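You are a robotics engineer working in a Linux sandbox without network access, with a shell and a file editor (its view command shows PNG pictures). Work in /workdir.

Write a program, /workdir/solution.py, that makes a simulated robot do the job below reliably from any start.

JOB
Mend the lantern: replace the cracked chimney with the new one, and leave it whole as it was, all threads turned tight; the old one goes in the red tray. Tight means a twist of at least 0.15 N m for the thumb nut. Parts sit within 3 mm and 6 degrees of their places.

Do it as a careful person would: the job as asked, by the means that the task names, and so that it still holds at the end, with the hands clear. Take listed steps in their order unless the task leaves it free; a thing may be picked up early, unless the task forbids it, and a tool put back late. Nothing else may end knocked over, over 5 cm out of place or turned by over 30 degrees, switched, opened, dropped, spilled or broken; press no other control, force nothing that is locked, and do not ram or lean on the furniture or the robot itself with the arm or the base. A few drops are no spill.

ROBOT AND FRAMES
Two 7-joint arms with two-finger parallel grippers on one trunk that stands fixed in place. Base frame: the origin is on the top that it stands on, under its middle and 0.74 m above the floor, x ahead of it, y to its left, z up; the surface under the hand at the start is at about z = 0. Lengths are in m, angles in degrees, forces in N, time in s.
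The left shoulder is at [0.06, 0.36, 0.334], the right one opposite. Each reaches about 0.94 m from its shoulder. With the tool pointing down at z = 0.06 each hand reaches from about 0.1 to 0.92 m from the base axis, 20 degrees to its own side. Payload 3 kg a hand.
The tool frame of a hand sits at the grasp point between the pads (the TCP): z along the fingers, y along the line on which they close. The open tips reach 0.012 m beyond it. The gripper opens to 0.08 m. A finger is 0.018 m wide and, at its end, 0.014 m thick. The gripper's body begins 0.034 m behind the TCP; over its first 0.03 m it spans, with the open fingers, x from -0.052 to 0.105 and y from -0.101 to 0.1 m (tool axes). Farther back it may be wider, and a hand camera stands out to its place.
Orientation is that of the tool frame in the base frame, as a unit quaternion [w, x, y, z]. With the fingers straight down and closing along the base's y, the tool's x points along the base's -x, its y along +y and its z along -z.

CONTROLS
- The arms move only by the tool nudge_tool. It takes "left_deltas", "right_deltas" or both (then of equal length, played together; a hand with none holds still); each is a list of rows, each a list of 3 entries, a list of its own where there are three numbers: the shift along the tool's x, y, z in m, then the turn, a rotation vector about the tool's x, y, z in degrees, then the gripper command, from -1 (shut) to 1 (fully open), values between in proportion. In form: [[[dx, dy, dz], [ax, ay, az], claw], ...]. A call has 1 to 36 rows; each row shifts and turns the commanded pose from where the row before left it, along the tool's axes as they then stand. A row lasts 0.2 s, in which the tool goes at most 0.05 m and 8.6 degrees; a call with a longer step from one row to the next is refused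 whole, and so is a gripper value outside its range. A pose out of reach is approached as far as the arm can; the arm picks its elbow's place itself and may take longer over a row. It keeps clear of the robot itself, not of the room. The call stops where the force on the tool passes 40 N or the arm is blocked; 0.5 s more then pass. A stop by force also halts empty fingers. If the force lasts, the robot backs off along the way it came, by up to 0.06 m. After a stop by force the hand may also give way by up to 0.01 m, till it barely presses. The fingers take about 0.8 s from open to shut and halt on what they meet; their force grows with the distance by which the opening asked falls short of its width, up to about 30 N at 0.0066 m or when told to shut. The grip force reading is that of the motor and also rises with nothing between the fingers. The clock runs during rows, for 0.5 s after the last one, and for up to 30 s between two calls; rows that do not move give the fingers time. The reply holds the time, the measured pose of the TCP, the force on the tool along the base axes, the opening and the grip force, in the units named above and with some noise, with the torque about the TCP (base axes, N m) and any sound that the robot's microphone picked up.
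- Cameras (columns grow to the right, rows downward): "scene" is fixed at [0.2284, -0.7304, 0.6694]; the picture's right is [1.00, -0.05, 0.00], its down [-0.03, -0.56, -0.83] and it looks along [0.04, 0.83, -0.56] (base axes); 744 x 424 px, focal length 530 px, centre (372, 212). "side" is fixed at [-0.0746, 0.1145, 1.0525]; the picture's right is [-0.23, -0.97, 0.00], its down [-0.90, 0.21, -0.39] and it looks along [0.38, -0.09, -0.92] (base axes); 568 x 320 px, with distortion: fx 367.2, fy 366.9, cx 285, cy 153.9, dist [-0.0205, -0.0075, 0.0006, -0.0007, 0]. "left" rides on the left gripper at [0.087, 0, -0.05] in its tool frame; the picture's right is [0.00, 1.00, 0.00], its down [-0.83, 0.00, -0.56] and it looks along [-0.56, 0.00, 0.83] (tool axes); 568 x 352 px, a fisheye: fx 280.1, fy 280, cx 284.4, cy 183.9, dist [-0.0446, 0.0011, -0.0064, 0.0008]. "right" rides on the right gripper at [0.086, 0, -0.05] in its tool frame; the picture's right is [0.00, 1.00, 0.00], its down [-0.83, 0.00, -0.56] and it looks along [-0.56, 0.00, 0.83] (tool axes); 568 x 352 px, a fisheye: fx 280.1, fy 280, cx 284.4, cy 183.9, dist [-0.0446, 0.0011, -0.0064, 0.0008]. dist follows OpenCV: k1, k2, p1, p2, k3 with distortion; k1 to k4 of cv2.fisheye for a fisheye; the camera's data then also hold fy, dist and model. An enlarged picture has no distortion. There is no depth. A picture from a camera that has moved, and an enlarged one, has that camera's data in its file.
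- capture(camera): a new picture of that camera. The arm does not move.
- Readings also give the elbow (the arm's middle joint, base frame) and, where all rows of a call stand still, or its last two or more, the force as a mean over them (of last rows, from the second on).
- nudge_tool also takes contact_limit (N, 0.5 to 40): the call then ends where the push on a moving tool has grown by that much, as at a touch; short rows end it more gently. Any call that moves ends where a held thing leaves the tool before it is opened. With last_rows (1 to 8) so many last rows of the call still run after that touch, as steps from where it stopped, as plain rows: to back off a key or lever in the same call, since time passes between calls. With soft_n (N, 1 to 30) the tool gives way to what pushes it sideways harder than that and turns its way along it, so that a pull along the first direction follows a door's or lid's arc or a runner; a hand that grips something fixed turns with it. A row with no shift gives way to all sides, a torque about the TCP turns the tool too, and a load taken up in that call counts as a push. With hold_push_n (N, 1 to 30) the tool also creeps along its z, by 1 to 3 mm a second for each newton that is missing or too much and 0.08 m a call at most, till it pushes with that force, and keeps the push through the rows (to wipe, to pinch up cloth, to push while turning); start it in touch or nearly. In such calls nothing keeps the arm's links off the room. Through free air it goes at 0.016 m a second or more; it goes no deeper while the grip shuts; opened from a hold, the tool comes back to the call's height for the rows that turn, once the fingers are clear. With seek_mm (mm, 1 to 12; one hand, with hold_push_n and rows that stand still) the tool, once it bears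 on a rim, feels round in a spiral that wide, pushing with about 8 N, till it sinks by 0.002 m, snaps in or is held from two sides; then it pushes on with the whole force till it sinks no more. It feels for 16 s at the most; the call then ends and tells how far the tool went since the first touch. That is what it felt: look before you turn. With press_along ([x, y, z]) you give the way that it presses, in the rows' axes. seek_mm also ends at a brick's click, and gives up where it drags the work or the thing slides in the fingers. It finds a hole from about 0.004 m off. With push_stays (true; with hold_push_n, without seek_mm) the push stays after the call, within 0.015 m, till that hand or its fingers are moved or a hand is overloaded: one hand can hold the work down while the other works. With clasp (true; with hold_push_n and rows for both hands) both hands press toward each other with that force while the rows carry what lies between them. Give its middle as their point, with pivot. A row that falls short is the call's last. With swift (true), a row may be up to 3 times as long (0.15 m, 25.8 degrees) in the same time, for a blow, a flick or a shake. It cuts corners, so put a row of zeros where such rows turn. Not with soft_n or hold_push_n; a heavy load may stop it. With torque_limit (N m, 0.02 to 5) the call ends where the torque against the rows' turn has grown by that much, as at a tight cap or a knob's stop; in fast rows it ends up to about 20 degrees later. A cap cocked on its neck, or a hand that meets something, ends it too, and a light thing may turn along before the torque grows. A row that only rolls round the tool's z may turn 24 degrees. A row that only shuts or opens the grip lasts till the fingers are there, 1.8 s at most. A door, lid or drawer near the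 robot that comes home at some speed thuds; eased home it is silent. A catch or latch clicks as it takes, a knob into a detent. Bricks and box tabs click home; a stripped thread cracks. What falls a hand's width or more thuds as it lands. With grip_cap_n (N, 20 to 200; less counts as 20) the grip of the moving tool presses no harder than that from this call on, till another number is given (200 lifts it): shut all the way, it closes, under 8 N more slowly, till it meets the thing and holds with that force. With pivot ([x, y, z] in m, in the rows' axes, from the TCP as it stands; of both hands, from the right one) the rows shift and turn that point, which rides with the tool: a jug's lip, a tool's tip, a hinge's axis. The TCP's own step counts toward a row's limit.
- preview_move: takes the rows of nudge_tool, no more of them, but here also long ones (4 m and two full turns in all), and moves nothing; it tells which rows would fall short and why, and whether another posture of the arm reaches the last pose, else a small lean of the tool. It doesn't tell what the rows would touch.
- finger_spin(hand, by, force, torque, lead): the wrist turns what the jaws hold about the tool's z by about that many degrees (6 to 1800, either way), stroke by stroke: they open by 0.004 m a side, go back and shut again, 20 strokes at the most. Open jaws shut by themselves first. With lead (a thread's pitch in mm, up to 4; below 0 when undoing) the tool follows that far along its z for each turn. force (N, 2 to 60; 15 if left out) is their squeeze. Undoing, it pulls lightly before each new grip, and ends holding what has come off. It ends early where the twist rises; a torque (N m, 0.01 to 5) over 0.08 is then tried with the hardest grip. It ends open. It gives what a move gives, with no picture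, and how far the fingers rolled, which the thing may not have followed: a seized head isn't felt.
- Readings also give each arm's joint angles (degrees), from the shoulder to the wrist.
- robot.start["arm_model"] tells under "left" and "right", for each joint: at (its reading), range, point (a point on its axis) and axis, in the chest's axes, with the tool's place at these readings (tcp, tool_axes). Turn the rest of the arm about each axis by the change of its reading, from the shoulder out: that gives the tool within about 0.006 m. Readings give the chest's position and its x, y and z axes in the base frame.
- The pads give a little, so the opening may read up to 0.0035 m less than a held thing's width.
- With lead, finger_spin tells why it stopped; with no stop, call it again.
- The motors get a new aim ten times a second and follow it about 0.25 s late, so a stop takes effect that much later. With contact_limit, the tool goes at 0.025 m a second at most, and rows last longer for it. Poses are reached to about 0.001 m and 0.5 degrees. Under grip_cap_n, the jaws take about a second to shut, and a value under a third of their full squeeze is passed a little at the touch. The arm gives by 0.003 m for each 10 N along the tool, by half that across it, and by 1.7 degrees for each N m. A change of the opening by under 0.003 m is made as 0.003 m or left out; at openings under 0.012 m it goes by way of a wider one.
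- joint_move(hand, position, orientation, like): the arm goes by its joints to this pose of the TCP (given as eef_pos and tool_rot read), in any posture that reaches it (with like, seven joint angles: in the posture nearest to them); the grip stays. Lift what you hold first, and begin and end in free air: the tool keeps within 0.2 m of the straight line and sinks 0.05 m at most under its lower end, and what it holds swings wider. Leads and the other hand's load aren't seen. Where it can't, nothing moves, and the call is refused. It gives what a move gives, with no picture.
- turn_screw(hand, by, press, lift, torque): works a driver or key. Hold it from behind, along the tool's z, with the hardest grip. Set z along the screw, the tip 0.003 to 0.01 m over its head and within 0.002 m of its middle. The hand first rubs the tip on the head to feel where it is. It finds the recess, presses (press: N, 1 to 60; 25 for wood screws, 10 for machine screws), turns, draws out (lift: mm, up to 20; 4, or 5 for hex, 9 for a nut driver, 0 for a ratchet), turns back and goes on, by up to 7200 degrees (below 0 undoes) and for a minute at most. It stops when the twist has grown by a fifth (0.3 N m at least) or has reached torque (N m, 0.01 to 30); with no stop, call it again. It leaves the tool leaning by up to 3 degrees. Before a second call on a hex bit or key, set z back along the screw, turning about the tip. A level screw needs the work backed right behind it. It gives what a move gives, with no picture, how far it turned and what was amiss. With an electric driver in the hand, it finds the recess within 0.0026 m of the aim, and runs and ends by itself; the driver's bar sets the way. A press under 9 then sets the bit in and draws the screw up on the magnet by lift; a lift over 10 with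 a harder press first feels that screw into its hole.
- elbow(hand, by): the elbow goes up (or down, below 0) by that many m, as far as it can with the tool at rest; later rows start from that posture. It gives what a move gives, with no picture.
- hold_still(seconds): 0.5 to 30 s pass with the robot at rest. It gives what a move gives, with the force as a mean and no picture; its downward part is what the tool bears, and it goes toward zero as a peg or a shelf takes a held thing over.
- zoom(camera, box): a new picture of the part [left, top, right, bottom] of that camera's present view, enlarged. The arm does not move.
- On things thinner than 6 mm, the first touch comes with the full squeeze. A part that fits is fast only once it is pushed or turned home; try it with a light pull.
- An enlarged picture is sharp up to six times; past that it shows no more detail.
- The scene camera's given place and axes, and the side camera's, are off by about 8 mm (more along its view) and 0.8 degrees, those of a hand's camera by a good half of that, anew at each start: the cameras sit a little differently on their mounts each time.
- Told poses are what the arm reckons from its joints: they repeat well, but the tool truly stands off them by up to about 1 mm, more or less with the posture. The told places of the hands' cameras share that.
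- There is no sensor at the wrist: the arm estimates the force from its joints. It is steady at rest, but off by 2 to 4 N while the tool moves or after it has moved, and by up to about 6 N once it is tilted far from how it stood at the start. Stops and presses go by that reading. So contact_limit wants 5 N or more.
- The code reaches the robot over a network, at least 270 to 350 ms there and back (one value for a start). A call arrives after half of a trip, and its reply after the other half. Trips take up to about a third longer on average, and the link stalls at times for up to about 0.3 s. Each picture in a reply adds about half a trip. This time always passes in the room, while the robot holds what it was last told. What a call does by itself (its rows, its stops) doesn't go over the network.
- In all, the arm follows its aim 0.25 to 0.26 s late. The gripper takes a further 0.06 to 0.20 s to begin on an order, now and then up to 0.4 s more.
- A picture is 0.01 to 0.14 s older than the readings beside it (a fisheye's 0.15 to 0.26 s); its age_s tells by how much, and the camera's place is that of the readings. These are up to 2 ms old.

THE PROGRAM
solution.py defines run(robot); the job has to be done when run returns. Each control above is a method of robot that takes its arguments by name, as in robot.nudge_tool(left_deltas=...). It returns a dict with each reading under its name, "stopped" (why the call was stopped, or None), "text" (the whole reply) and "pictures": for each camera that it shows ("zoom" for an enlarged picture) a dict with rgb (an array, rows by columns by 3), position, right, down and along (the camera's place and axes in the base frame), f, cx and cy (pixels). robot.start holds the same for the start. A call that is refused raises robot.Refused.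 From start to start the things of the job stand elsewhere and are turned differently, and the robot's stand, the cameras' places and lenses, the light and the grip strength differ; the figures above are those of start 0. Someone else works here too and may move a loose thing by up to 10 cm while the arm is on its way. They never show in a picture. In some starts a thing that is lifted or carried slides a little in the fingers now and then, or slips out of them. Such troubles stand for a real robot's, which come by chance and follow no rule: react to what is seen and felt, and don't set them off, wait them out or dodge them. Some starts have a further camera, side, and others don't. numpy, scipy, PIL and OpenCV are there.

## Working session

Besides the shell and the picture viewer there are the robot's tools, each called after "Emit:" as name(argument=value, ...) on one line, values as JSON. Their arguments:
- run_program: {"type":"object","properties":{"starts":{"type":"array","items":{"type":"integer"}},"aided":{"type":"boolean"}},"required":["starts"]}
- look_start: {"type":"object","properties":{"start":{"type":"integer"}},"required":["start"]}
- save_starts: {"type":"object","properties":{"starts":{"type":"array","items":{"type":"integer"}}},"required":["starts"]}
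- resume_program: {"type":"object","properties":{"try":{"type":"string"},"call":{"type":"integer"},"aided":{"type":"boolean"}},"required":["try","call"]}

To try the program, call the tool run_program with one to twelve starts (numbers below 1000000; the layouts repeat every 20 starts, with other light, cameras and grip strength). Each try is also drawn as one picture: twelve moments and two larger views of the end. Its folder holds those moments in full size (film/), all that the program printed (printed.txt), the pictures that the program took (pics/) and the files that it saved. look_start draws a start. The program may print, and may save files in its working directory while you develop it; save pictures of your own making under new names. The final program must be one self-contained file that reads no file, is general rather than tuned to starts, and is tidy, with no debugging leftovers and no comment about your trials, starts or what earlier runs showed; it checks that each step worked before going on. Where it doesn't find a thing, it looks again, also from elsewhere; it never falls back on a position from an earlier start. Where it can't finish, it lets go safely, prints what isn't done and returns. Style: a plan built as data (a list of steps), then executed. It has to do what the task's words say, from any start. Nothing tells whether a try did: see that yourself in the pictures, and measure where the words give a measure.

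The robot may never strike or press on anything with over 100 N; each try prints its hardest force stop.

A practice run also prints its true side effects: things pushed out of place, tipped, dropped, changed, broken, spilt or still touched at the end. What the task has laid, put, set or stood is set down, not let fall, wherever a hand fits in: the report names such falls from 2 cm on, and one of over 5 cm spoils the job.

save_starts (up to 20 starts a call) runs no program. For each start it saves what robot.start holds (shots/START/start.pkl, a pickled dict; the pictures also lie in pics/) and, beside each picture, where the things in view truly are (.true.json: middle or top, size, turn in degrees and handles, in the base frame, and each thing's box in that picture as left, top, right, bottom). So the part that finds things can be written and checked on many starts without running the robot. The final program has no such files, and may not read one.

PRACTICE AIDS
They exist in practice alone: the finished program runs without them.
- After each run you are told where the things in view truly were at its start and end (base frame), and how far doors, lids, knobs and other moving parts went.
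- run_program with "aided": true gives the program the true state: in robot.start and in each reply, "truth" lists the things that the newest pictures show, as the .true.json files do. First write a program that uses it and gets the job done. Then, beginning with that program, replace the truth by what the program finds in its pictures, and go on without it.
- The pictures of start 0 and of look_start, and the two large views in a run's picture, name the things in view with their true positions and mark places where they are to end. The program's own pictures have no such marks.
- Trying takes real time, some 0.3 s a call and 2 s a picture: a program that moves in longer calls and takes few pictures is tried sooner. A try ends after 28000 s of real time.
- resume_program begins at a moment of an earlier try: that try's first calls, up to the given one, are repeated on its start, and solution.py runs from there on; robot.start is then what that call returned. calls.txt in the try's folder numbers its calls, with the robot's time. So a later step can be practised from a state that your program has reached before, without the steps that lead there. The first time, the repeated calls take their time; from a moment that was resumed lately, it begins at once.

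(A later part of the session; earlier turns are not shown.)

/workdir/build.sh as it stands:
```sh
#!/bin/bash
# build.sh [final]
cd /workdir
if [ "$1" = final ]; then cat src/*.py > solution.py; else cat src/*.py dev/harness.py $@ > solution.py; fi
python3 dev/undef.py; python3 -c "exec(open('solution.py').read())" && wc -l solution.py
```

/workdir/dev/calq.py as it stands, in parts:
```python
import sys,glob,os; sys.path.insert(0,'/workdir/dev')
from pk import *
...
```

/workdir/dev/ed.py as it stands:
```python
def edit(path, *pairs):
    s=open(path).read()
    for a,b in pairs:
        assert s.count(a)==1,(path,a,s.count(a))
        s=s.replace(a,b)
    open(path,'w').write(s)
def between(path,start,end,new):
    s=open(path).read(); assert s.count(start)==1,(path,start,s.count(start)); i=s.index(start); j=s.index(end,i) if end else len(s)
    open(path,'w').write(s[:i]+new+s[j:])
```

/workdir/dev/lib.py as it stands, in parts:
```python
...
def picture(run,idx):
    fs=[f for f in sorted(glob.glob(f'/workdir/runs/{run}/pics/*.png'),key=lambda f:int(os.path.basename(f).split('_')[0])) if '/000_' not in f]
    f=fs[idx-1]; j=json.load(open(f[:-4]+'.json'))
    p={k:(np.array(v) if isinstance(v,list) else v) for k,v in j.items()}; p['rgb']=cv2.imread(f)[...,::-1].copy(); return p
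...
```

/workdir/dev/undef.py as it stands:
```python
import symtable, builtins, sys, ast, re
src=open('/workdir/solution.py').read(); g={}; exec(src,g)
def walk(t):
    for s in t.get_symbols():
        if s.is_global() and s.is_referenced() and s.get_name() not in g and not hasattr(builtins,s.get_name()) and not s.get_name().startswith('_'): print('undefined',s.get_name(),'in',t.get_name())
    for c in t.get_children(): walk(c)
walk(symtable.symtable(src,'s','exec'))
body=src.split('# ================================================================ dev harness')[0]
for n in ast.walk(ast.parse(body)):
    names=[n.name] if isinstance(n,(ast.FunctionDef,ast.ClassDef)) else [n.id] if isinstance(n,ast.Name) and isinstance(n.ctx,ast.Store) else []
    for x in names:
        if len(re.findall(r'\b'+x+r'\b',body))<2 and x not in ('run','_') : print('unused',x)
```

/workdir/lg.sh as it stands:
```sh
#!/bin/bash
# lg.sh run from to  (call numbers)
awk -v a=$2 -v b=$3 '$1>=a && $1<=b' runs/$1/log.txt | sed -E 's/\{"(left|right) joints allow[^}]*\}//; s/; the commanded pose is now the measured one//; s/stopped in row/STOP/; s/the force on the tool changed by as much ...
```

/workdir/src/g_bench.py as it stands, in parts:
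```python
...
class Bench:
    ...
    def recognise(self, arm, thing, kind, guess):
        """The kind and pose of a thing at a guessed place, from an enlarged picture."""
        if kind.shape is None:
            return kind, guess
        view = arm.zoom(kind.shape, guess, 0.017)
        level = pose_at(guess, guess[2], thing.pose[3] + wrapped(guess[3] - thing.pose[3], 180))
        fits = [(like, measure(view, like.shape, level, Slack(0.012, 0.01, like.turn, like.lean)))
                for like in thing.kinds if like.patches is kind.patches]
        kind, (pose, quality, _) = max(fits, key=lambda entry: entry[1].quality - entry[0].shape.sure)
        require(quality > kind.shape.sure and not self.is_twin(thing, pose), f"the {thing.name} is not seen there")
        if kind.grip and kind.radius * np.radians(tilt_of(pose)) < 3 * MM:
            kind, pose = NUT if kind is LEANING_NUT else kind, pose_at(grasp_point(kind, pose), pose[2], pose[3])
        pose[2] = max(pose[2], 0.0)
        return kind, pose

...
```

```bash
cd /workdir && ./lg.sh 024_start30 114 180 210
```

```text
 114 0.0 ===== lay the first thumb nut aside
 114 0.0 SPOT left 51 [430.0,390.0,0.0] -40
 114 0.0 SPOT right 51 [630.0,-380.0,0.0] 43
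 115 220.8 l 3 [360.4,499.6,450.1] y-70.0 j7=-81.9 F [-1.2,-3.1,1.0] Tz 0.07 gap 0.0321 0.1 
 115 220.8 SPOT right 51 [630.0,-380.0,0.0] 43
 116 222.9 r 6 [306.5,69.6,301.9] y20.9 j7=34.9 F [0.0,-1.1,-4.5] Tz -0.14 gap 0.0228 38.5 
 117 228.2 r 28 [568.6,-293.8,301.7] y38.8 j7=-31.5 F [-1.8,-0.4,-0.9] Tz -0.01 gap 0.0 30.2 STOP 23 (right hand): the held thing left the tool 
 117 228.2 TROUBLE the right arm was stopped: STOP 23 (right hand): the held thing left the tool
 118 229.4 r 1 d[0.0] [568.6,-293.9,301.7] y38.6 j7=-31.3 F [-1.0,-1.0,-1.4] Tz -0.06 gap 0.012 0.0 
 119 230.6 r 2 [568.5,-293.3,370.6] y52.3 j7=-45.0 F [-0.4,-0.5,-1.1] Tz -0.19 gap 0.012 0.0 
 120 230.6 SCAN NUT [1] [508.3,-273.1]:0.76 [430.8,-318.1]:0.54 [658.3,-95.6]:0.53
 120 230.6 SCAN NUT [1] [508.3,-305.6,146.0,0.0]:0.67 [638.3,-168.1,146.0,0.0]:0.59 [415.8,-233.1,146.0,0.0]:0.56
 121 230.6 FIT nut pic 2 q=0.79 [505.8,-273.9,9.7,-0.0] moved [-2.5,-0.8,9.7,0.0] err [-0.2,-0.9,9.7] 83 tilt 180.0
 121 230.6 FIT nut pic 2 q=0.94 [505.3,-272.3,8.1,-0.0,2.4,5.7] moved [-3.1,0.8,8.1,0.0] err [-0.7,0.7,8.1] 83 tilt 180.0
 121 230.6 FIT upturned pic 2 q=0.85 [505.7,-271.8,-0.5,-0.0] moved [-2.7,1.3,-0.5,0.0] err [-0.3,1.2,-0.5] 83 tilt 180.0
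 121 230.6 FIT on_edge pic 2 q=0.24 [508.3,-274.2,-7.8,-47.4] moved [-0.0,-1.1,-7.8,-47.4] err [2.3,-1.2,-7.8] 36 tilt 180.0
 122 233.8 r 3 [505.3,-272.1,301.8] y56.1 j7=-45.5 F [0.9,-1.1,0.5] Tz 0.03 gap 0.012 0.0 
 123 233.8 FIT nut pic 3 q=0.83 [504.3,-273.7,6.8,-0.0] moved [-1.3,-1.9,6.8,0.0] err [-1.7,-0.7,6.8] 83 tilt 180.0
 123 233.8 FIT nut pic 3 q=0.91 [504.5,-273.5,7.4,-0.0,-1.2,2.2] moved [-1.2,-1.7,7.4,0.0] err [-1.5,-0.5,7.4] 83 tilt 180.0
 123 233.8 FIT upturned pic 3 q=0.86 [505.4,-272.2,-0.9,-0.0] moved [-0.2,-0.4,-0.9,0.0] err [-0.6,0.8,-0.9] 83 tilt 180.0
 123 233.8 FIT on_edge pic 3 q=0.29 [508.4,-268.2,-19.0,51.9] moved [2.7,3.6,-19.0,51.9] err [2.4,4.8,-19.0] -45 tilt 180.0
 123 233.8 SPOT left 51 [430.0,390.0,0.0] -40
 123 233.8 SPOT right 51 [630.0,-380.0,0.0] 43
 124 233.8 FIT nut pic 4 q=0.82 [504.5,-274.1,7.9,-0.0] moved [-1.0,-1.9,7.9,0.0] err [-1.5,-1.1,7.9] 83 tilt 180.0
 124 233.8 FIT nut pic 4 q=0.91 [504.9,-273.6,7.5,-0.0,-1.6,2.0] moved [-0.6,-1.4,7.5,0.0] err [-1.1,-0.6,7.5] 83 tilt 180.0
 124 233.8 FIT upturned pic 4 q=0.83 [505.7,-272.3,-0.7,-0.0] moved [0.3,-0.1,-0.7,0.0] err [-0.3,0.7,-0.7] 83 tilt 180.0
 124 233.8 FIT on_edge pic 4 q=0.22 [506.4,-271.0,-8.6,41.8] moved [1.0,1.2,-8.6,41.8] err [0.4,2.0,-8.6] -55 tilt 180.0
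 125 233.8 FIT nut pic 5 q=0.82 [504.6,-273.9,6.9,-0.0] moved [-1.1,-1.5,6.9,0.0] err [-1.4,-0.9,6.9] 83 tilt 180.0
 125 233.8 FIT nut pic 5 q=0.94 [504.8,-273.7,7.8,-0.0,-1.6,2.0] moved [-0.9,-1.4,7.8,0.0] err [-1.2,-0.7,7.8] 83 tilt 180.0
 125 233.8 FIT upturned pic 5 q=0.83 [505.7,-272.3,-0.8,-0.0] moved [0.0,-0.0,-0.8,0.0] err [-0.3,0.7,-0.8] 83 tilt 180.0
 125 233.8 FIT on_edge pic 5 q=0.29 [506.1,-271.8,-4.4,42.6] moved [0.4,0.6,-4.4,42.6] err [0.1,1.2,-4.4] -54 tilt 180.0
 126 239.2 r 1 d[0.0] [505.5,-272.2,302.0] y56.1 j7=-45.5 F [1.0,-1.1,0.5] Tz 0.02 gap 0.0321 0.0 
 127 251.7 r 29 cl9 [505.1,-271.3,15.3] y56.1 j7=-42.3 F [-0.8,-1.3,-0.1] Tz 0.0 gap 0.0321 0.1 
 128 251.7 FIT upturned pic 6 q=0.97 [505.2,-273.0,0.4,-0.0] moved [-0.6,-0.6,0.4,0.0] err [-0.8,0.0,0.4] 83 tilt 180.0
 129 253.2 r 1 d[0.1,-1.0,0.0] [505.8,-272.8,14.8] y56.1 j7=-42.4 F [-1.2,-0.8,-0.3] Tz -0.04 gap 0.0321 0.1 
 130 254.3 r 1 d[-0.4,-0.1,0.3] [504.6,-272.3,15.5] y56.1 j7=-42.4 F [-0.4,-1.5,-1.7] Tz -0.05 gap 0.0321 0.0 
 131 255.3 r 1 d[0.3,-0.4,-0.1] [505.4,-273.6,15.8] y56.1 j7=-42.5 F [-0.7,-0.8,-1.6] Tz -0.05 gap 0.0321 0.1 
 132 256.7 r 1 d[0.0] cap200 [505.4,-273.4,15.7] y56.1 j7=-42.5 F [-0.8,-0.8,-1.5] Tz -0.04 gap 0.0228 39.0 
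 133 258.8 r 6 [505.5,-273.8,40.4] y56.1 j7=-42.8 F [-1.1,1.2,-2.0] Tz -0.26 gap 0.0228 39.0 
 134 262.4 r 14 [505.1,-273.6,302.4] y56.1 j7=-45.9 F [-0.5,-0.2,-2.4] Tz -0.34 gap 0.0228 39.2 
 135 262.4 FIT nut pic 7 q=0.76 [503.8,-274.0,288.4,-0.0] moved [-1.0,-0.8,1.3,0.0] err [-1.2,-1.0,1.4] 83 tilt 180.0
 136 265.6 r 9 [449.6,-199.6,449.9] y90.2 j7=-69.8 F [-1.5,-0.9,-2.9] Tz -0.06 gap 0.0225 38.8 
 137 269.1 r 13 [450.0,-199.8,450.0] y89.8 t-90 j7=-79.9 F [-0.9,0.4,-3.2] Tz -0.17 gap 0.0225 38.9 
 138 272.3 l 8 [449.1,201.0,450.5] y-89.8 j7=-69.0 F [-0.7,-0.8,-0.9] Tz 0.03 gap 0.0321 0.1 
 139 276.5 l 13 [449.3,200.1,449.9] y-89.9 t-90 j7=-164.1 F [-0.5,-1.4,1.1] Tz 0.08 gap 0.0321 0.0 
 140 279.4 r 10 [449.4,0.5,450.9] y89.7 t-90 j7=-83.6 F [-1.5,-3.2,-5.1] Tz -0.22 gap 0.0225 39.2 
 141 281.1 l 4 [447.8,64.6,450.8] y-89.9 t-90 j7=-173.0 F [-1.0,-2.0,1.4] Tz 0.21 gap 0.0321 0.0 
 142 284.0 l 5 cl9 [447.6,15.2,450.6] y-89.9 t-90 j7=-176.2 F [-1.6,0.8,1.7] Tz 0.11 gap 0.0321 0.2 
 143 285.3 l 1 d[0.0] cap200 [448.3,15.6,451.3] y-89.8 t-90 j7=-176.2 F [1.3,0.8,4.4] Tz 0.11 gap 0.0228 39.0 
 144 286.6 r 1 d[0.0] [450.1,-0.3,450.1] y89.7 t-90 j7=-83.6 F [-2.2,-2.7,-4.5] Tz -0.29 gap 0.0327 0.0 
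 145 288.6 r 6 [449.9,-200.0,450.1] y89.6 t-90 j7=-79.9 F [-0.6,-0.2,-2.7] Tz -0.16 gap 0.0327 0.2 
 146 292.1 r 13 [450.2,-200.0,450.3] y90.1 j7=-70.0 F [1.1,-1.7,-0.1] Tz -0.1 gap 0.0327 0.1 
 147 294.9 l 10 [448.9,200.1,450.4] y-89.9 t-90 j7=-164.0 F [-2.0,-1.9,2.3] Tz 0.24 gap 0.0228 39.8 
 148 298.4 l 13 [449.8,200.8,450.8] y-89.8 j7=-69.2 F [-0.9,-1.0,0.5] Tz -0.03 gap 0.0228 38.8 
 149 301.7 r 8 [360.6,-499.6,449.8] y70.3 j7=-82.4 F [-0.4,0.0,-1.8] Tz -0.06 gap 0.0327 0.0 
 149 301.7 SPOT left 0 [490.0,-220.0,0.0] -98
 150 307.2 l 23 [489.8,-220.2,305.1] y-98.2 j7=-38.3 F [-3.0,-0.6,0.4] Tz -0.01 gap 0.0228 38.6 
 151 307.2 FIT nut pic 8 q=0.86 [489.5,-218.7,292.1,-98.2,0.3,0.4] moved [0.2,1.1,2.1,0.0] err [0.5,0.3,1.1] -47 tilt 0.0
 152 308.8 l 1 d[0.4,-1.5,-0.0] [490.1,-221.1,304.6] y-98.2 j7=-38.3 F [-2.5,-0.1,0.9] Tz 0.0 gap 0.0228 38.9 
 153 320.9 l 29 cl9 [490.8,-221.0,24.1] y-98.2 j7=-34.8 F [-0.6,-0.3,0.7] Tz -0.02 gap 0.0228 39.5 
 154 323.5 l 9 cl5 [491.0,-221.2,13.5] y-98.2 j7=-34.7 F [0.1,-1.3,1.7] Tz -0.09 gap 0.0228 39.0 STOP 8 (left hand): touch; the commanded pose now lies on the row's line,as far along as the tool got 
 155 324.7 l 1 d[0.0] [491.0,-221.1,13.4] y-98.2 j7=-34.7 F [0.3,-1.5,1.2] Tz -0.09 gap 0.0318 0.0 
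 156 326.6 l 5 [490.6,-220.7,53.1] y-98.2 j7=-35.3 F [-1.1,-0.7,1.1] Tz -0.05 gap 0.0318 0.0 
 157 328.8 l 7 [491.4,-220.8,302.1] y-98.3 j7=-38.6 F [-0.9,-0.7,0.9] Tz -0.07 gap 0.0318 0.1 
 158 334.3 l 19 [365.9,500.1,450.6] y-70.3 j7=-81.9 F [-0.9,-0.8,-0.6] Tz 0.02 gap 0.0318 0.0 
 159 337.7 r 9 [488.8,-220.7,302.0] y63.1 j7=-46.5 F [0.9,-0.4,-0.7] Tz -0.14 gap 0.0327 0.0 
 160 337.7 FIT nut pic 9 q=0.90 [490.5,-217.8,-3.2,-98.2] moved [-0.2,1.9,-3.2,0.0] err [-0.5,2.2,-3.2] -47 tilt 0.0
 160 337.7 FIT nut pic 9 q=0.78 [490.8,-217.5,-5.5,-98.2,-1.0,0.1] moved [0.0,2.2,-5.5,0.0] err [-0.2,2.5,-5.5] -47 tilt 0.0
 160 337.7 FIT upturned pic 9 q=0.43 [492.0,-215.0,-15.8,-98.2] moved [1.3,4.7,-15.8,0.0] err [1.0,5.0,-15.8] -47 tilt 0.0
 160 337.7 FIT on_edge pic 9 q=0.29 [493.6,-214.1,-21.4,-122.3] moved [2.8,5.6,-21.4,-24.1] err [2.6,5.9,-21.4] -71 tilt 0.0
 161 352.4 r 29 cl9 [489.2,-219.4,15.3] y63.1 j7=-41.2 F [0.6,-1.5,0.7] Tz -0.07 gap 0.0327 0.1 
 162 352.4 FIT nut pic 10 q=0.92 [490.0,-218.8,0.5,-98.2] moved [-0.5,-1.0,0.5,0.0] err [-1.0,1.2,0.5] -47 tilt 0.0
 163 353.9 r 1 d[0.5,0.3,0.1] [489.3,-219.5,15.3] y63.1 j7=-41.2 F [0.6,-1.6,0.7] Tz -0.08 gap 0.0327 0.1 
 164 354.9 r 1 d[0.5,0.4,0.1] [490.1,-218.9,15.2] y63.1 j7=-41.2 F [-0.1,-1.6,0.1] Tz -0.08 gap 0.0327 0.0 
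 165 356.2 r 1 d[0.0] cap200 [490.0,-218.9,15.1] y63.1 j7=-41.2 F [-0.3,-1.6,0.2] Tz -0.07 gap 0.0231 38.9 
 166 358.3 r 6 [490.3,-218.7,39.9] y63.1 j7=-41.6 F [0.1,-1.7,-3.6] Tz -0.12 gap 0.0231 38.9 
 166 358.3 SPOT right 51 [630.0,-380.0,0.0] 43
 167 362.0 r 14 [490.4,-218.1,302.4] y63.1 j7=-46.5 F [-1.5,-1.4,-2.9] Tz -0.2 gap 0.0231 38.8 
 168 365.1 r 11 [629.3,-379.7,301.4] y43.4 j7=-45.7 F [0.2,-0.3,-1.2] Tz -0.05 gap 0.0231 39.0 
 169 365.1 FIT nut pic 11 q=0.90 [628.3,-379.1,286.9,-117.8,0.1,0.2] moved [-1.1,0.5,0.1,0.0] err [-0.7,0.9,0.9] -48 tilt 0.0
 170 366.7 r 1 d[1.0,-0.6,-0.0] [630.3,-379.7,302.6] y43.4 j7=-45.7 F [0.1,-0.8,-1.9] Tz -0.08 gap 0.0231 39.0 
 171 378.6 r 28 cl9 [630.1,-380.2,25.8] y43.4 j7=-47.0 F [-1.2,-1.4,1.0] Tz -0.06 gap 0.0231 39.1 
 172 381.2 r 9 cl5 [630.2,-380.0,15.0] y43.4 j7=-47.0 F [0.1,-1.1,2.3] Tz 0.02 gap 0.0231 38.5 STOP 9 (right hand): touch; the commanded pose now lies on the row's line,as far along as the tool got 
 173 382.6 r 1 d[0.0] [630.2,-380.1,14.9] y43.4 j7=-47.1 F [0.0,-1.1,1.6] Tz 0.02 gap 0.0321 0.0 
 174 384.5 r 5 [629.6,-379.8,54.7] y43.4 j7=-46.8 F [-1.8,-0.4,-1.8] Tz -0.13 gap 0.0321 0.1 
 175 386.7 r 7 [631.0,-379.9,302.1] y43.4 j7=-45.7 F [-0.3,0.1,-1.4] Tz -0.11 gap 0.0321 0.0 
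 176 386.7 FIT nut pic 12 q=0.91 [630.1,-379.1,-2.3,-117.8] moved [0.9,0.3,-2.3,0.0] err [0.1,1.9,-2.3] -48 tilt 0.0
 176 386.7 FIT nut pic 12 q=0.78 [630.4,-378.9,-4.4,-117.8,-0.5,-0.1] moved [1.1,0.5,-4.4,0.0] err [0.4,2.1,-4.4] -48 tilt 0.0
 176 386.7 FIT upturned pic 12 q=0.41 [632.2,-377.0,-14.6,-117.8] moved [3.0,2.4,-14.6,0.0] err [2.2,4.0,-14.6] -48 tilt 0.0
 176 386.7 FIT on_edge pic 12 q=0.29 [634.9,-375.7,-25.7,-146.6] moved [5.6,3.7,-25.7,-28.8] err [4.9,5.3,-25.7] -77 tilt 0.0
```

View /workdir/runs/024_start30/film.png

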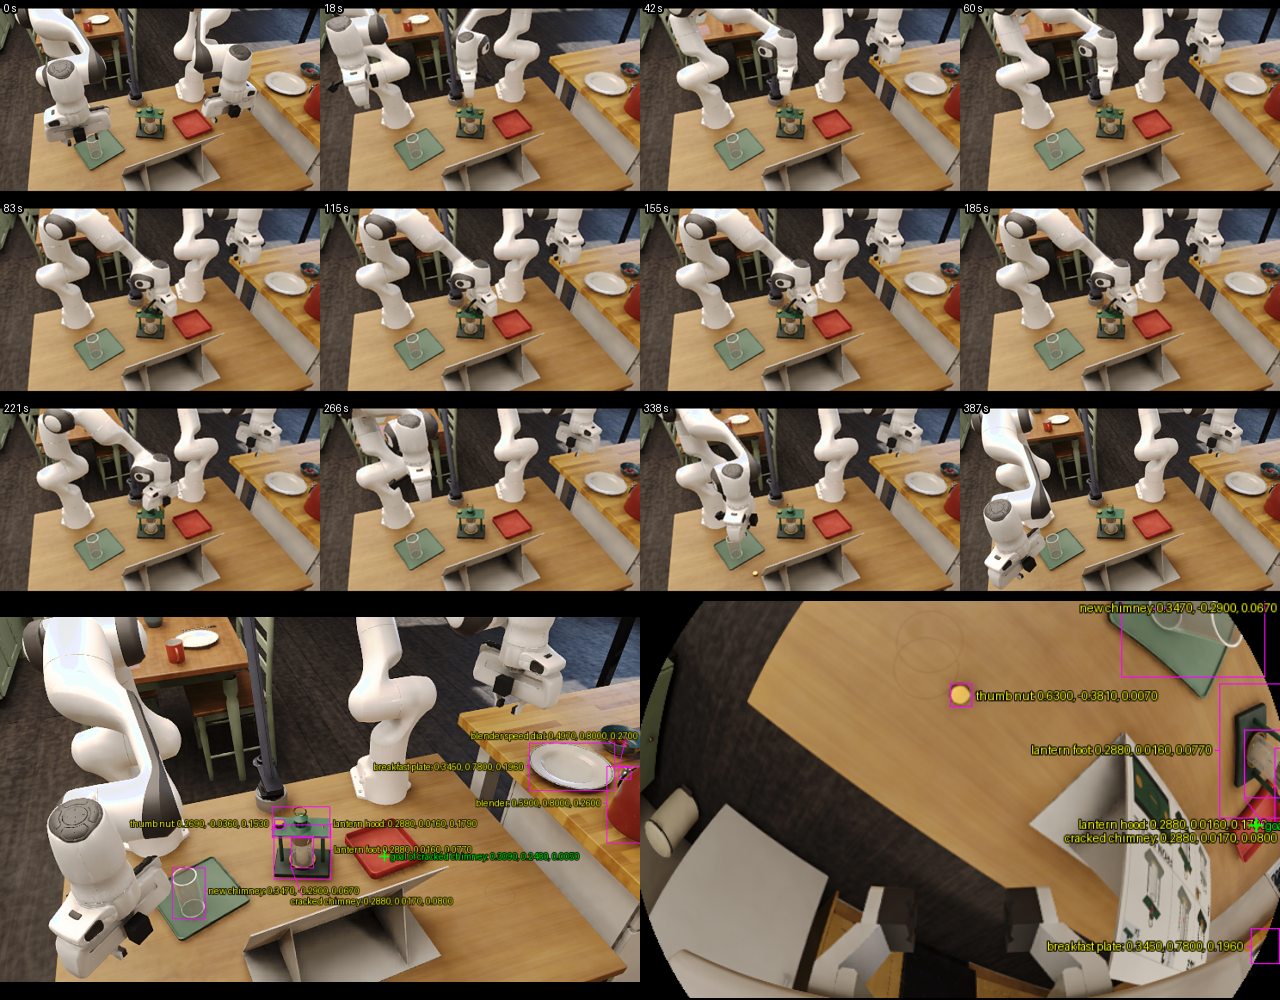

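```bash
cd /workdir && cat > /tmp/e3.py <<'E'
import sys; sys.path.insert(0,'/workdir/dev')
from ed import *
G='/workdir/src/g_bench.py'
edit(G,("bank=45","bank=-45"),
("""                for like in thing.kinds if like.patches is kind.patches]
        kind, (pose, quality, _) = max(fits, key=lambda entry: entry[1].quality - entry[0].shape.sure)
""","""                for like in sorted(thing.kinds, key=lambda like: like.shape.sure) if like.patches is kind.patches]
        kind, (pose, quality, _) = max(fits, key=lambda entry: min(entry[1].quality - entry[0].shape.sure, 0.2))
"""),
('''"""The kind and pose of a thing at a guessed place, from an enlarged picture."""''','''"""The kind and pose of a thing at a guessed place; of postures that fit well, the least ambiguous one."""'''))
E
python3 /tmp/e3.py && ./build.sh && rm -rf src_025 && cp -r src src_025
```

```text
undefined colour in top
undefined z in top
undefined n in top
undefined v in top
1579 solution.py
```

Emit:
run_program(starts=[40,41,42,43,44,45,46,47,48,49,50,51], aided=true)

```text
start 40: the program ran to its end; ended at 1142 s after 559 calls; force stops 0; side effects: none; picture: runs/025_start40/film.png
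truly, at the start (base frame, m): lantern foot middle [0.21, 0.037, 0.077], turned -95.0 degrees; new chimney middle [0.341, -0.267, 0.067], turned -102.0 degrees; lantern hood middle [0.21, 0.037, 0.179], turned -95.0 degrees; thumb nut middle [0.214, 0.092, 0.153], turned -95.0 degrees; thumb nut middle [0.205, -0.019, 0.153], turned -95.0 degrees; cracked chimney middle [0.21, 0.037, 0.08], turned -95.0 degrees; red tray top [0.363, 0.279, 0.005], turned -105.0 degrees; lantern leaflet middle [0.595, -0.075, 0.133], turned -93.0 degrees; red tray middle [0.363, 0.279, 0.015], turned -105.0 degrees
truly, at the end (base frame, m): lantern foot middle [0.205, 0.038, 0.077], turned -90.0 degrees; new chimney middle [0.205, 0.037, 0.08], turned -41.0 degrees; lantern hood middle [0.205, 0.037, 0.179], turned -89.0 degrees; thumb nut middle [0.205, 0.094, 0.153], turned -15.0 degrees; thumb nut middle [0.206, -0.018, 0.153], turned 150.0 degrees; cracked chimney middle [0.363, 0.275, 0.067], turned -24.0 degrees; red tray top [0.363, 0.279, 0.005], turned -105.0 degrees; blender jug middle [0.59, 0.775, 0.438], turned -90.0 degrees; blender speed dial middle [0.497, 0.8, 0.27], turned to 0.0 degrees (shut 0.0, open 120.0); breakfast plate middle [0.345, 0.78, 0.196], turned 0.0 degrees; blender middle [0.59, 0.8, 0.26], turned -90.0 degrees
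truly, parts that move: blender speed dial turns from 0 (shut) to 120 (open) degrees: 0 at the start, 0 to 0 on the way, 0 at the end
The lantern is mended.

start 41: the program ran to its end; ended at 1208 s after 582 calls; force stops 0; side effects: none; picture: runs/025_start41/film.png
truly, at the start (base frame, m): lantern foot middle [0.403, 0.015, 0.077], turned 72.0 degrees; new chimney middle [0.4, 0.274, 0.067], turned 94.0 degrees; lantern hood middle [0.403, 0.015, 0.179], turned 72.0 degrees; thumb nut middle [0.385, -0.039, 0.153], turned 72.0 degrees; thumb nut middle [0.42, 0.068, 0.153], turned 72.0 degrees; cracked chimney middle [0.403, 0.015, 0.08], turned 72.0 degrees; red tray top [0.415, -0.243, 0.005], turned 91.0 degrees; spares tray middle [0.432, 0.247, 0.006], turned 94.0 degrees; red tray middle [0.415, -0.243, 0.015], turned 91.0 degrees
truly, at the end (base frame, m): lantern foot middle [0.399, 0.016, 0.077], turned 74.0 degrees; new chimney middle [0.398, 0.017, 0.08], turned 12.0 degrees; lantern hood middle [0.398, 0.016, 0.179], turned 74.0 degrees; thumb nut middle [0.384, -0.037, 0.153], turned -28.0 degrees; thumb nut middle [0.415, 0.07, 0.153], turned -24.0 degrees; cracked chimney middle [0.418, -0.24, 0.067], turned 98.0 degrees; red tray top [0.415, -0.243, 0.005], turned 91.0 degrees; blender jug middle [0.16, -0.775, 0.438], turned 90.0 degrees; blender speed dial middle [0.253, -0.8, 0.27], turned to 0.0 degrees (shut 0.0, open 120.0); blender lid middle [0.16, -0.8, 0.547], turned 90.0 degrees; breakfast plate middle [0.405, -0.78, 0.196], turned -180.0 degrees; blender middle [0.16, -0.8, 0.26], turned 90.0 degrees; blender plug middle [0.017, -0.72, 0.28], turned 90.0 degrees
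truly, parts that move: blender speed dial turns from 0 (shut) to 120 (open) degrees: 0 at the start, 0 to 0 on the way, 0 at the end
The lantern is mended.

start 42: the program ran to its end; ended at 1163 s after 586 calls; force stops 0; side effects: none; picture: runs/025_start42/film.png
truly, at the start (base frame, m): lantern foot middle [0.575, -0.105, 0.077], turned 58.0 degrees; new chimney middle [0.396, 0.235, 0.067], turned 79.0 degrees; lantern hood middle [0.575, -0.105, 0.179], turned 58.0 degrees; thumb nut middle [0.545, -0.152, 0.153], turned 58.0 degrees; thumb nut middle [0.605, -0.058, 0.153], turned 58.0 degrees; cracked chimney middle [0.575, -0.105, 0.08], turned 58.0 degrees; red tray top [0.385, -0.3, 0.005], turned 87.0 degrees; spares tray middle [0.42, 0.2, 0.006], turned 79.0 degrees; red tray middle [0.385, -0.3, 0.015], turned 87.0 degrees
truly, at the end (base frame, m): lantern foot middle [0.568, -0.1, 0.077], turned 46.0 degrees; new chimney middle [0.568, -0.099, 0.08], turned 43.0 degrees; lantern hood middle [0.568, -0.099, 0.179], turned 46.0 degrees; thumb nut middle [0.529, -0.14, 0.153], turned -52.0 degrees; thumb nut middle [0.607, -0.06, 0.153], turned -86.0 degrees; cracked chimney middle [0.384, -0.3, 0.067], turned 21.0 degrees; red tray top [0.385, -0.3, 0.005], turned 87.0 degrees; breakfast plate middle [0.405, -0.83, 0.196], turned -180.0 degrees; blender middle [0.16, -0.85, 0.26], turned 90.0 degrees
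The lantern is mended.

start 43: the program ran to its end; ended at 1548 s after 764 calls; force stops 0; side effects: none; picture: runs/025_start43/film.png
truly, at the start (base frame, m): lantern foot middle [0.329, 0.024, 0.077], turned -88.0 degrees; new chimney middle [0.362, -0.263, 0.067], turned -97.0 degrees; lantern hood middle [0.329, 0.024, 0.179], turned -88.0 degrees; thumb nut middle [0.327, 0.08, 0.153], turned -88.0 degrees; thumb nut middle [0.331, -0.032, 0.153], turned -88.0 degrees; cracked chimney middle [0.329, 0.024, 0.08], turned -88.0 degrees; red tray top [0.31, 0.281, 0.005], turned -70.0 degrees; lantern leaflet middle [0.609, -0.003, 0.133], turned -76.0 degrees; red tray middle [0.31, 0.281, 0.015], turned -70.0 degrees; spares tray middle [0.335, -0.23, 0.006], turned -97.0 degrees
truly, at the end (base frame, m): lantern foot middle [0.323, 0.027, 0.077], turned -84.0 degrees; new chimney middle [0.322, 0.027, 0.08], turned -26.0 degrees; lantern hood middle [0.322, 0.027, 0.179], turned -83.0 degrees; thumb nut middle [0.317, 0.083, 0.153], turned -7.0 degrees; thumb nut middle [0.329, -0.028, 0.153], turned 173.0 degrees; cracked chimney middle [0.311, 0.285, 0.067], turned -101.0 degrees; red tray top [0.31, 0.281, 0.005], turned -70.0 degrees; blender speed dial middle [0.497, 0.8, 0.27], turned to 0.0 degrees (shut 0.0, open 120.0); breakfast plate middle [0.345, 0.78, 0.196], turned 0.0 degrees; blender middle [0.59, 0.8, 0.26], turned -90.0 degrees
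truly, parts that move: blender speed dial turns from 0 (shut) to 120 (open) degrees: 0 at the start, 0 to 0 on the way, 0 at the end
put the hood back on: the hood hangs askew
turn the first thumb nut tight: the first thumb nut binds above its seat
turn the first thumb nut tight: the first thumb nut binds above its seat
turn the first thumb nut tight: the first thumb nut does not go down
turn the first thumb nut tight: the first thumb nut does not go down
turn the first thumb nut tight: the first thumb nut does not go down
Not done: turn the first thumb nut tight; see that the cracked chimney is in the red tray; take the hands clear.

start 44: the program ran to its end; ended at 1246 s after 604 calls; force stops 0; side effects: none; picture: runs/025_start44/film.png
truly, at the start (base frame, m): lantern foot middle [0.308, 0.038, 0.077], turned -119.0 degrees; new chimney middle [0.308, -0.207, 0.067], turned -92.0 degrees; lantern hood middle [0.308, 0.038, 0.179], turned -119.0 degrees; thumb nut middle [0.335, 0.087, 0.153], turned -119.0 degrees; thumb nut middle [0.281, -0.011, 0.153], turned -119.0 degrees; cracked chimney middle [0.308, 0.038, 0.08], turned -119.0 degrees; red tray top [0.277, 0.324, 0.005], turned -85.0 degrees; lantern leaflet middle [0.529, 0.047, 0.133], turned -82.0 degrees; red tray middle [0.277, 0.324, 0.015], turned -85.0 degrees; spares tray middle [0.279, -0.176, 0.006], turned -92.0 degrees
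truly, at the end (base frame, m): lantern foot middle [0.305, 0.043, 0.077], turned -124.0 degrees; new chimney middle [0.306, 0.044, 0.08], turned -147.0 degrees; lantern hood middle [0.306, 0.043, 0.179], turned -124.0 degrees; thumb nut middle [0.336, 0.089, 0.153], turned -50.0 degrees; thumb nut middle [0.273, -0.003, 0.153], turned -59.0 degrees; cracked chimney middle [0.276, 0.327, 0.067], turned -27.0 degrees; red tray top [0.277, 0.324, 0.005], turned -85.0 degrees; blender jug middle [0.54, 0.825, 0.438], turned -90.0 degrees; blender speed dial middle [0.447, 0.85, 0.27], turned to 0.0 degrees (shut 0.0, open 120.0); breakfast plate middle [0.295, 0.83, 0.196], turned 0.0 degrees; blender middle [0.54, 0.85, 0.26], turned -90.0 degrees
truly, parts that move: blender speed dial turns from 0 (shut) to 120 (open) degrees: 0 at the start, 0 to 0 on the way, 0 at the end
seat the new chimney in the lantern: the left hand does not get to its place: out of reach
The lantern is mended.

start 45: the program ran to its end; ended at 1249 s after 608 calls; force stops 0; side effects: none; picture: runs/025_start45/film.png
truly, at the start (base frame, m): lantern foot middle [0.471, 0.141, 0.077], turned 162.0 degrees; new chimney middle [0.172, -0.012, 0.067], turned -180.0 degrees; lantern hood middle [0.471, 0.141, 0.179], turned 162.0 degrees; thumb nut middle [0.524, 0.124, 0.153], turned 162.0 degrees; thumb nut middle [0.417, 0.159, 0.153], turned 162.0 degrees; cracked chimney middle [0.471, 0.141, 0.08], turned 162.0 degrees; red tray top [0.727, 0.002, 0.005], turned -173.0 degrees; lantern leaflet middle [0.383, -0.244, 0.133], turned -166.0 degrees; red tray middle [0.727, 0.002, 0.015], turned -173.0 degrees
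truly, at the end (base frame, m): lantern foot middle [0.472, 0.144, 0.077], turned 163.0 degrees; new chimney middle [0.472, 0.145, 0.08], turned -45.0 degrees; lantern hood middle [0.472, 0.144, 0.179], turned 163.0 degrees; thumb nut middle [0.525, 0.127, 0.153], turned -102.0 degrees; thumb nut middle [0.418, 0.16, 0.153], turned -122.0 degrees; cracked chimney middle [0.732, 0.004, 0.067], turned -141.0 degrees; red tray top [0.727, 0.002, 0.005], turned -173.0 degrees
start the first thumb nut on its stud: the first thumb nut is not seen where it should be
The lantern is mended.

start 46: the program ran to its end; ended at 1225 s after 597 calls; force stops 0; side effects: none; picture: runs/025_start46/film.png
truly, at the start (base frame, m): lantern foot middle [0.499, 0.107, 0.077], turned 156.0 degrees; new chimney middle [0.212, 0.004, 0.067], turned -157.0 degrees; lantern hood middle [0.499, 0.107, 0.179], turned 156.0 degrees; thumb nut middle [0.551, 0.085, 0.153], turned 156.0 degrees; thumb nut middle [0.448, 0.13, 0.153], turned 156.0 degrees; cracked chimney middle [0.499, 0.107, 0.08], turned 156.0 degrees; red tray top [0.716, 0.038, 0.005], turned -156.0 degrees; lantern leaflet middle [0.491, -0.239, 0.133], turned 174.0 degrees; red tray middle [0.716, 0.038, 0.015], turned -156.0 degrees
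truly, at the end (base frame, m): lantern foot middle [0.501, 0.107, 0.077], turned 160.0 degrees; new chimney middle [0.502, 0.108, 0.08], turned -102.0 degrees; lantern hood middle [0.501, 0.108, 0.179], turned 160.0 degrees; thumb nut middle [0.554, 0.088, 0.153], turned -123.0 degrees; thumb nut middle [0.449, 0.126, 0.153], turned 155.0 degrees; cracked chimney middle [0.716, 0.037, 0.067], turned 145.0 degrees; red tray top [0.716, 0.038, 0.005], turned -156.0 degrees
The lantern is mended.

start 47: the program ran to its end; ended at 1220 s after 583 calls; force stops 0; side effects: none; picture: runs/025_start47/film.png
truly, at the start (base frame, m): lantern foot middle [0.181, 0.045, 0.077], turned -89.0 degrees; new chimney middle [0.326, -0.31, 0.067], turned -105.0 degrees; lantern hood middle [0.181, 0.045, 0.179], turned -89.0 degrees; thumb nut middle [0.18, 0.101, 0.153], turned -89.0 degrees; thumb nut middle [0.182, -0.011, 0.153], turned -89.0 degrees; cracked chimney middle [0.181, 0.045, 0.08], turned -89.0 degrees; red tray top [0.323, 0.298, 0.005], turned -68.0 degrees; lantern leaflet middle [0.591, -0.017, 0.133], turned -86.0 degrees; red tray middle [0.323, 0.298, 0.015], turned -68.0 degrees
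truly, at the end (base frame, m): lantern foot middle [0.182, 0.045, 0.077], turned -89.0 degrees; new chimney middle [0.181, 0.046, 0.08], turned -116.0 degrees; lantern hood middle [0.181, 0.044, 0.179], turned -89.0 degrees; thumb nut middle [0.181, 0.101, 0.153], turned 165.0 degrees; thumb nut middle [0.183, -0.011, 0.153], turned 167.0 degrees; cracked chimney middle [0.322, 0.301, 0.067], turned -32.0 degrees; red tray top [0.323, 0.298, 0.005], turned -68.0 degrees; blender jug middle [0.59, 0.775, 0.438], turned -90.0 degrees; blender speed dial middle [0.497, 0.8, 0.27], turned to 0.0 degrees (shut 0.0, open 120.0); breakfast plate middle [0.345, 0.78, 0.196], turned 0.0 degrees; blender middle [0.59, 0.8, 0.26], turned -90.0 degrees
truly, parts that move: blender speed dial turns from 0 (shut) to 120 (open) degrees: 0 at the start, 0 to 0 on the way, 0 at the end
The lantern is mended.

start 48: the program ran to its end; ended at 1226 s after 602 calls; force stops 0; side effects: none; picture: runs/025_start48/film.png
truly, at the start (base frame, m): lantern foot middle [0.246, 0.053, 0.077], turned -105.0 degrees; new chimney middle [0.342, -0.269, 0.067], turned -105.0 degrees; lantern hood middle [0.246, 0.053, 0.179], turned -105.0 degrees; thumb nut middle [0.26, 0.107, 0.153], turned -105.0 degrees; thumb nut middle [0.232, -0.001, 0.153], turned -105.0 degrees; cracked chimney middle [0.246, 0.053, 0.08], turned -105.0 degrees; red tray top [0.343, 0.265, 0.005], turned -94.0 degrees; lantern leaflet middle [0.599, -0.026, 0.133], turned -96.0 degrees; spares tray middle [0.32, -0.232, 0.006], turned -105.0 degrees; red tray middle [0.343, 0.265, 0.015], turned -94.0 degrees
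truly, at the end (base frame, m): lantern foot middle [0.245, 0.052, 0.077], turned -105.0 degrees; new chimney middle [0.244, 0.052, 0.08], turned -136.0 degrees; lantern hood middle [0.244, 0.052, 0.179], turned -105.0 degrees; thumb nut middle [0.26, 0.106, 0.153], turned -1.0 degrees; thumb nut middle [0.23, -0.002, 0.153], turned 152.0 degrees; cracked chimney middle [0.343, 0.264, 0.067], turned -28.0 degrees; red tray top [0.343, 0.265, 0.005], turned -94.0 degrees
lay the first thumb nut aside: the first thumb nut has left the fingers
start the first thumb nut on its stud: the first thumb nut is not seen where it should be
The lantern is mended.

start 49: the program ran to its end; ended at 1208 s after 595 calls; force stops 0; side effects: none; picture: runs/025_start49/film.png
truly, at the start (base frame, m): lantern foot middle [0.274, 0.017, 0.077], turned -82.0 degrees; new chimney middle [0.343, -0.227, 0.067], turned -74.0 degrees; lantern hood middle [0.274, 0.017, 0.179], turned -82.0 degrees; thumb nut middle [0.265, 0.073, 0.153], turned -82.0 degrees; thumb nut middle [0.282, -0.038, 0.153], turned -82.0 degrees; cracked chimney middle [0.274, 0.017, 0.08], turned -82.0 degrees; red tray top [0.349, 0.271, 0.005], turned -95.0 degrees; lantern leaflet middle [0.582, 0.096, 0.133], turned -95.0 degrees; red tray middle [0.349, 0.271, 0.015], turned -95.0 degrees; spares tray middle [0.305, -0.206, 0.006], turned -74.0 degrees
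truly, at the end (base frame, m): lantern foot middle [0.266, 0.019, 0.077], turned -73.0 degrees; new chimney middle [0.266, 0.019, 0.08], turned -3.0 degrees; lantern hood middle [0.265, 0.019, 0.179], turned -73.0 degrees; thumb nut middle [0.25, 0.073, 0.153], turned -174.0 degrees; thumb nut middle [0.282, -0.035, 0.153], turned 176.0 degrees; cracked chimney middle [0.349, 0.271, 0.067], turned -27.0 degrees; red tray top [0.349, 0.271, 0.005], turned -95.0 degrees; blender jug middle [0.59, 0.775, 0.438], turned -90.0 degrees; blender speed dial middle [0.497, 0.8, 0.27], turned to 0.0 degrees (shut 0.0, open 120.0); breakfast plate middle [0.345, 0.78, 0.196], turned 0.0 degrees; blender middle [0.59, 0.8, 0.26], turned -90.0 degrees
truly, parts that move: blender speed dial turns from 0 (shut) to 120 (open) degrees: 0 at the start, 0 to 0 on the way, 0 at the end
turn the first thumb nut tight: the first thumb nut binds above its seat
The lantern is mended.

start 50: the program ran to its end; ended at 1288 s after 631 calls; force stops 0; side effects: none; picture: runs/025_start50/film.png
truly, at the start (base frame, m): lantern foot middle [0.285, 0.014, 0.077], turned -114.0 degrees; new chimney middle [0.347, -0.29, 0.067], turned -70.0 degrees; lantern hood middle [0.285, 0.014, 0.179], turned -114.0 degrees; thumb nut middle [0.308, 0.065, 0.153], turned -114.0 degrees; thumb nut middle [0.262, -0.037, 0.153], turned -114.0 degrees; cracked chimney middle [0.285, 0.014, 0.08], turned -114.0 degrees; red tray top [0.309, 0.248, 0.005], turned -82.0 degrees; lantern leaflet middle [0.586, 0.022, 0.133], turned -85.0 degrees; red tray middle [0.309, 0.248, 0.015], turned -82.0 degrees
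truly, at the end (base frame, m): lantern foot middle [0.288, 0.015, 0.077], turned -120.0 degrees; new chimney middle [0.29, 0.015, 0.08], turned -32.0 degrees; lantern hood middle [0.29, 0.015, 0.179], turned -120.0 degrees; thumb nut middle [0.316, 0.064, 0.153], turned 146.0 degrees; thumb nut middle [0.261, -0.034, 0.153], turned 21.0 degrees; cracked chimney middle [0.31, 0.253, 0.067], turned -104.0 degrees; red tray top [0.309, 0.248, 0.005], turned -82.0 degrees; breakfast plate middle [0.345, 0.78, 0.196], turned 0.0 degrees; blender middle [0.59, 0.8, 0.26], turned -90.0 degrees
truly, parts that move: blender speed dial turns from 0 (shut) to 120 (open) degrees: 0 at the start, 0 to 0 on the way, 0 at the end
lay the first thumb nut aside: the first thumb nut has left the fingers
start the second thumb nut on its stud: the second thumb nut is not seen where it should be
The lantern is mended.

start 51: the program ran to its end; ended at 1393 s after 663 calls; force stops 0; side effects: none; picture: runs/025_start51/film.png
truly, at the start (base frame, m): lantern foot middle [0.251, -0.019, 0.077], turned -43.0 degrees; new chimney middle [0.355, -0.307, 0.067], turned -98.0 degrees; lantern hood middle [0.251, -0.019, 0.179], turned -43.0 degrees; thumb nut middle [0.21, 0.019, 0.153], turned -43.0 degrees; thumb nut middle [0.292, -0.057, 0.153], turned -43.0 degrees; cracked chimney middle [0.251, -0.019, 0.08], turned -43.0 degrees; red tray top [0.309, 0.263, 0.005], turned -87.0 degrees; lantern leaflet middle [0.607, -0.017, 0.133], turned -87.0 degrees; spares tray middle [0.33, -0.273, 0.006], turned -98.0 degrees; red tray middle [0.309, 0.263, 0.015], turned -87.0 degrees
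truly, at the end (base frame, m): lantern foot middle [0.25, -0.016, 0.077], turned -47.0 degrees; new chimney middle [0.25, -0.015, 0.08], turned -57.0 degrees; lantern hood middle [0.25, -0.015, 0.179], turned -47.0 degrees; thumb nut middle [0.212, 0.025, 0.153], turned -147.0 degrees; thumb nut middle [0.288, -0.057, 0.153], turned -147.0 degrees; cracked chimney middle [0.307, 0.265, 0.067], turned -32.0 degrees; red tray top [0.309, 0.263, 0.005], turned -87.0 degrees; breakfast plate middle [0.345, 0.78, 0.196], turned 0.0 degrees; blender middle [0.59, 0.8, 0.26], turned -90.0 degrees
truly, parts that move: blender speed dial turns from 0 (shut) to 120 (open) degrees: 0 at the start, 0 to 0 on the way, 0 at the end
put the hood back on: the hood hangs askew
start the first thumb nut on its stud: the first thumb nut does not meet its stud
The lantern is mended.
```

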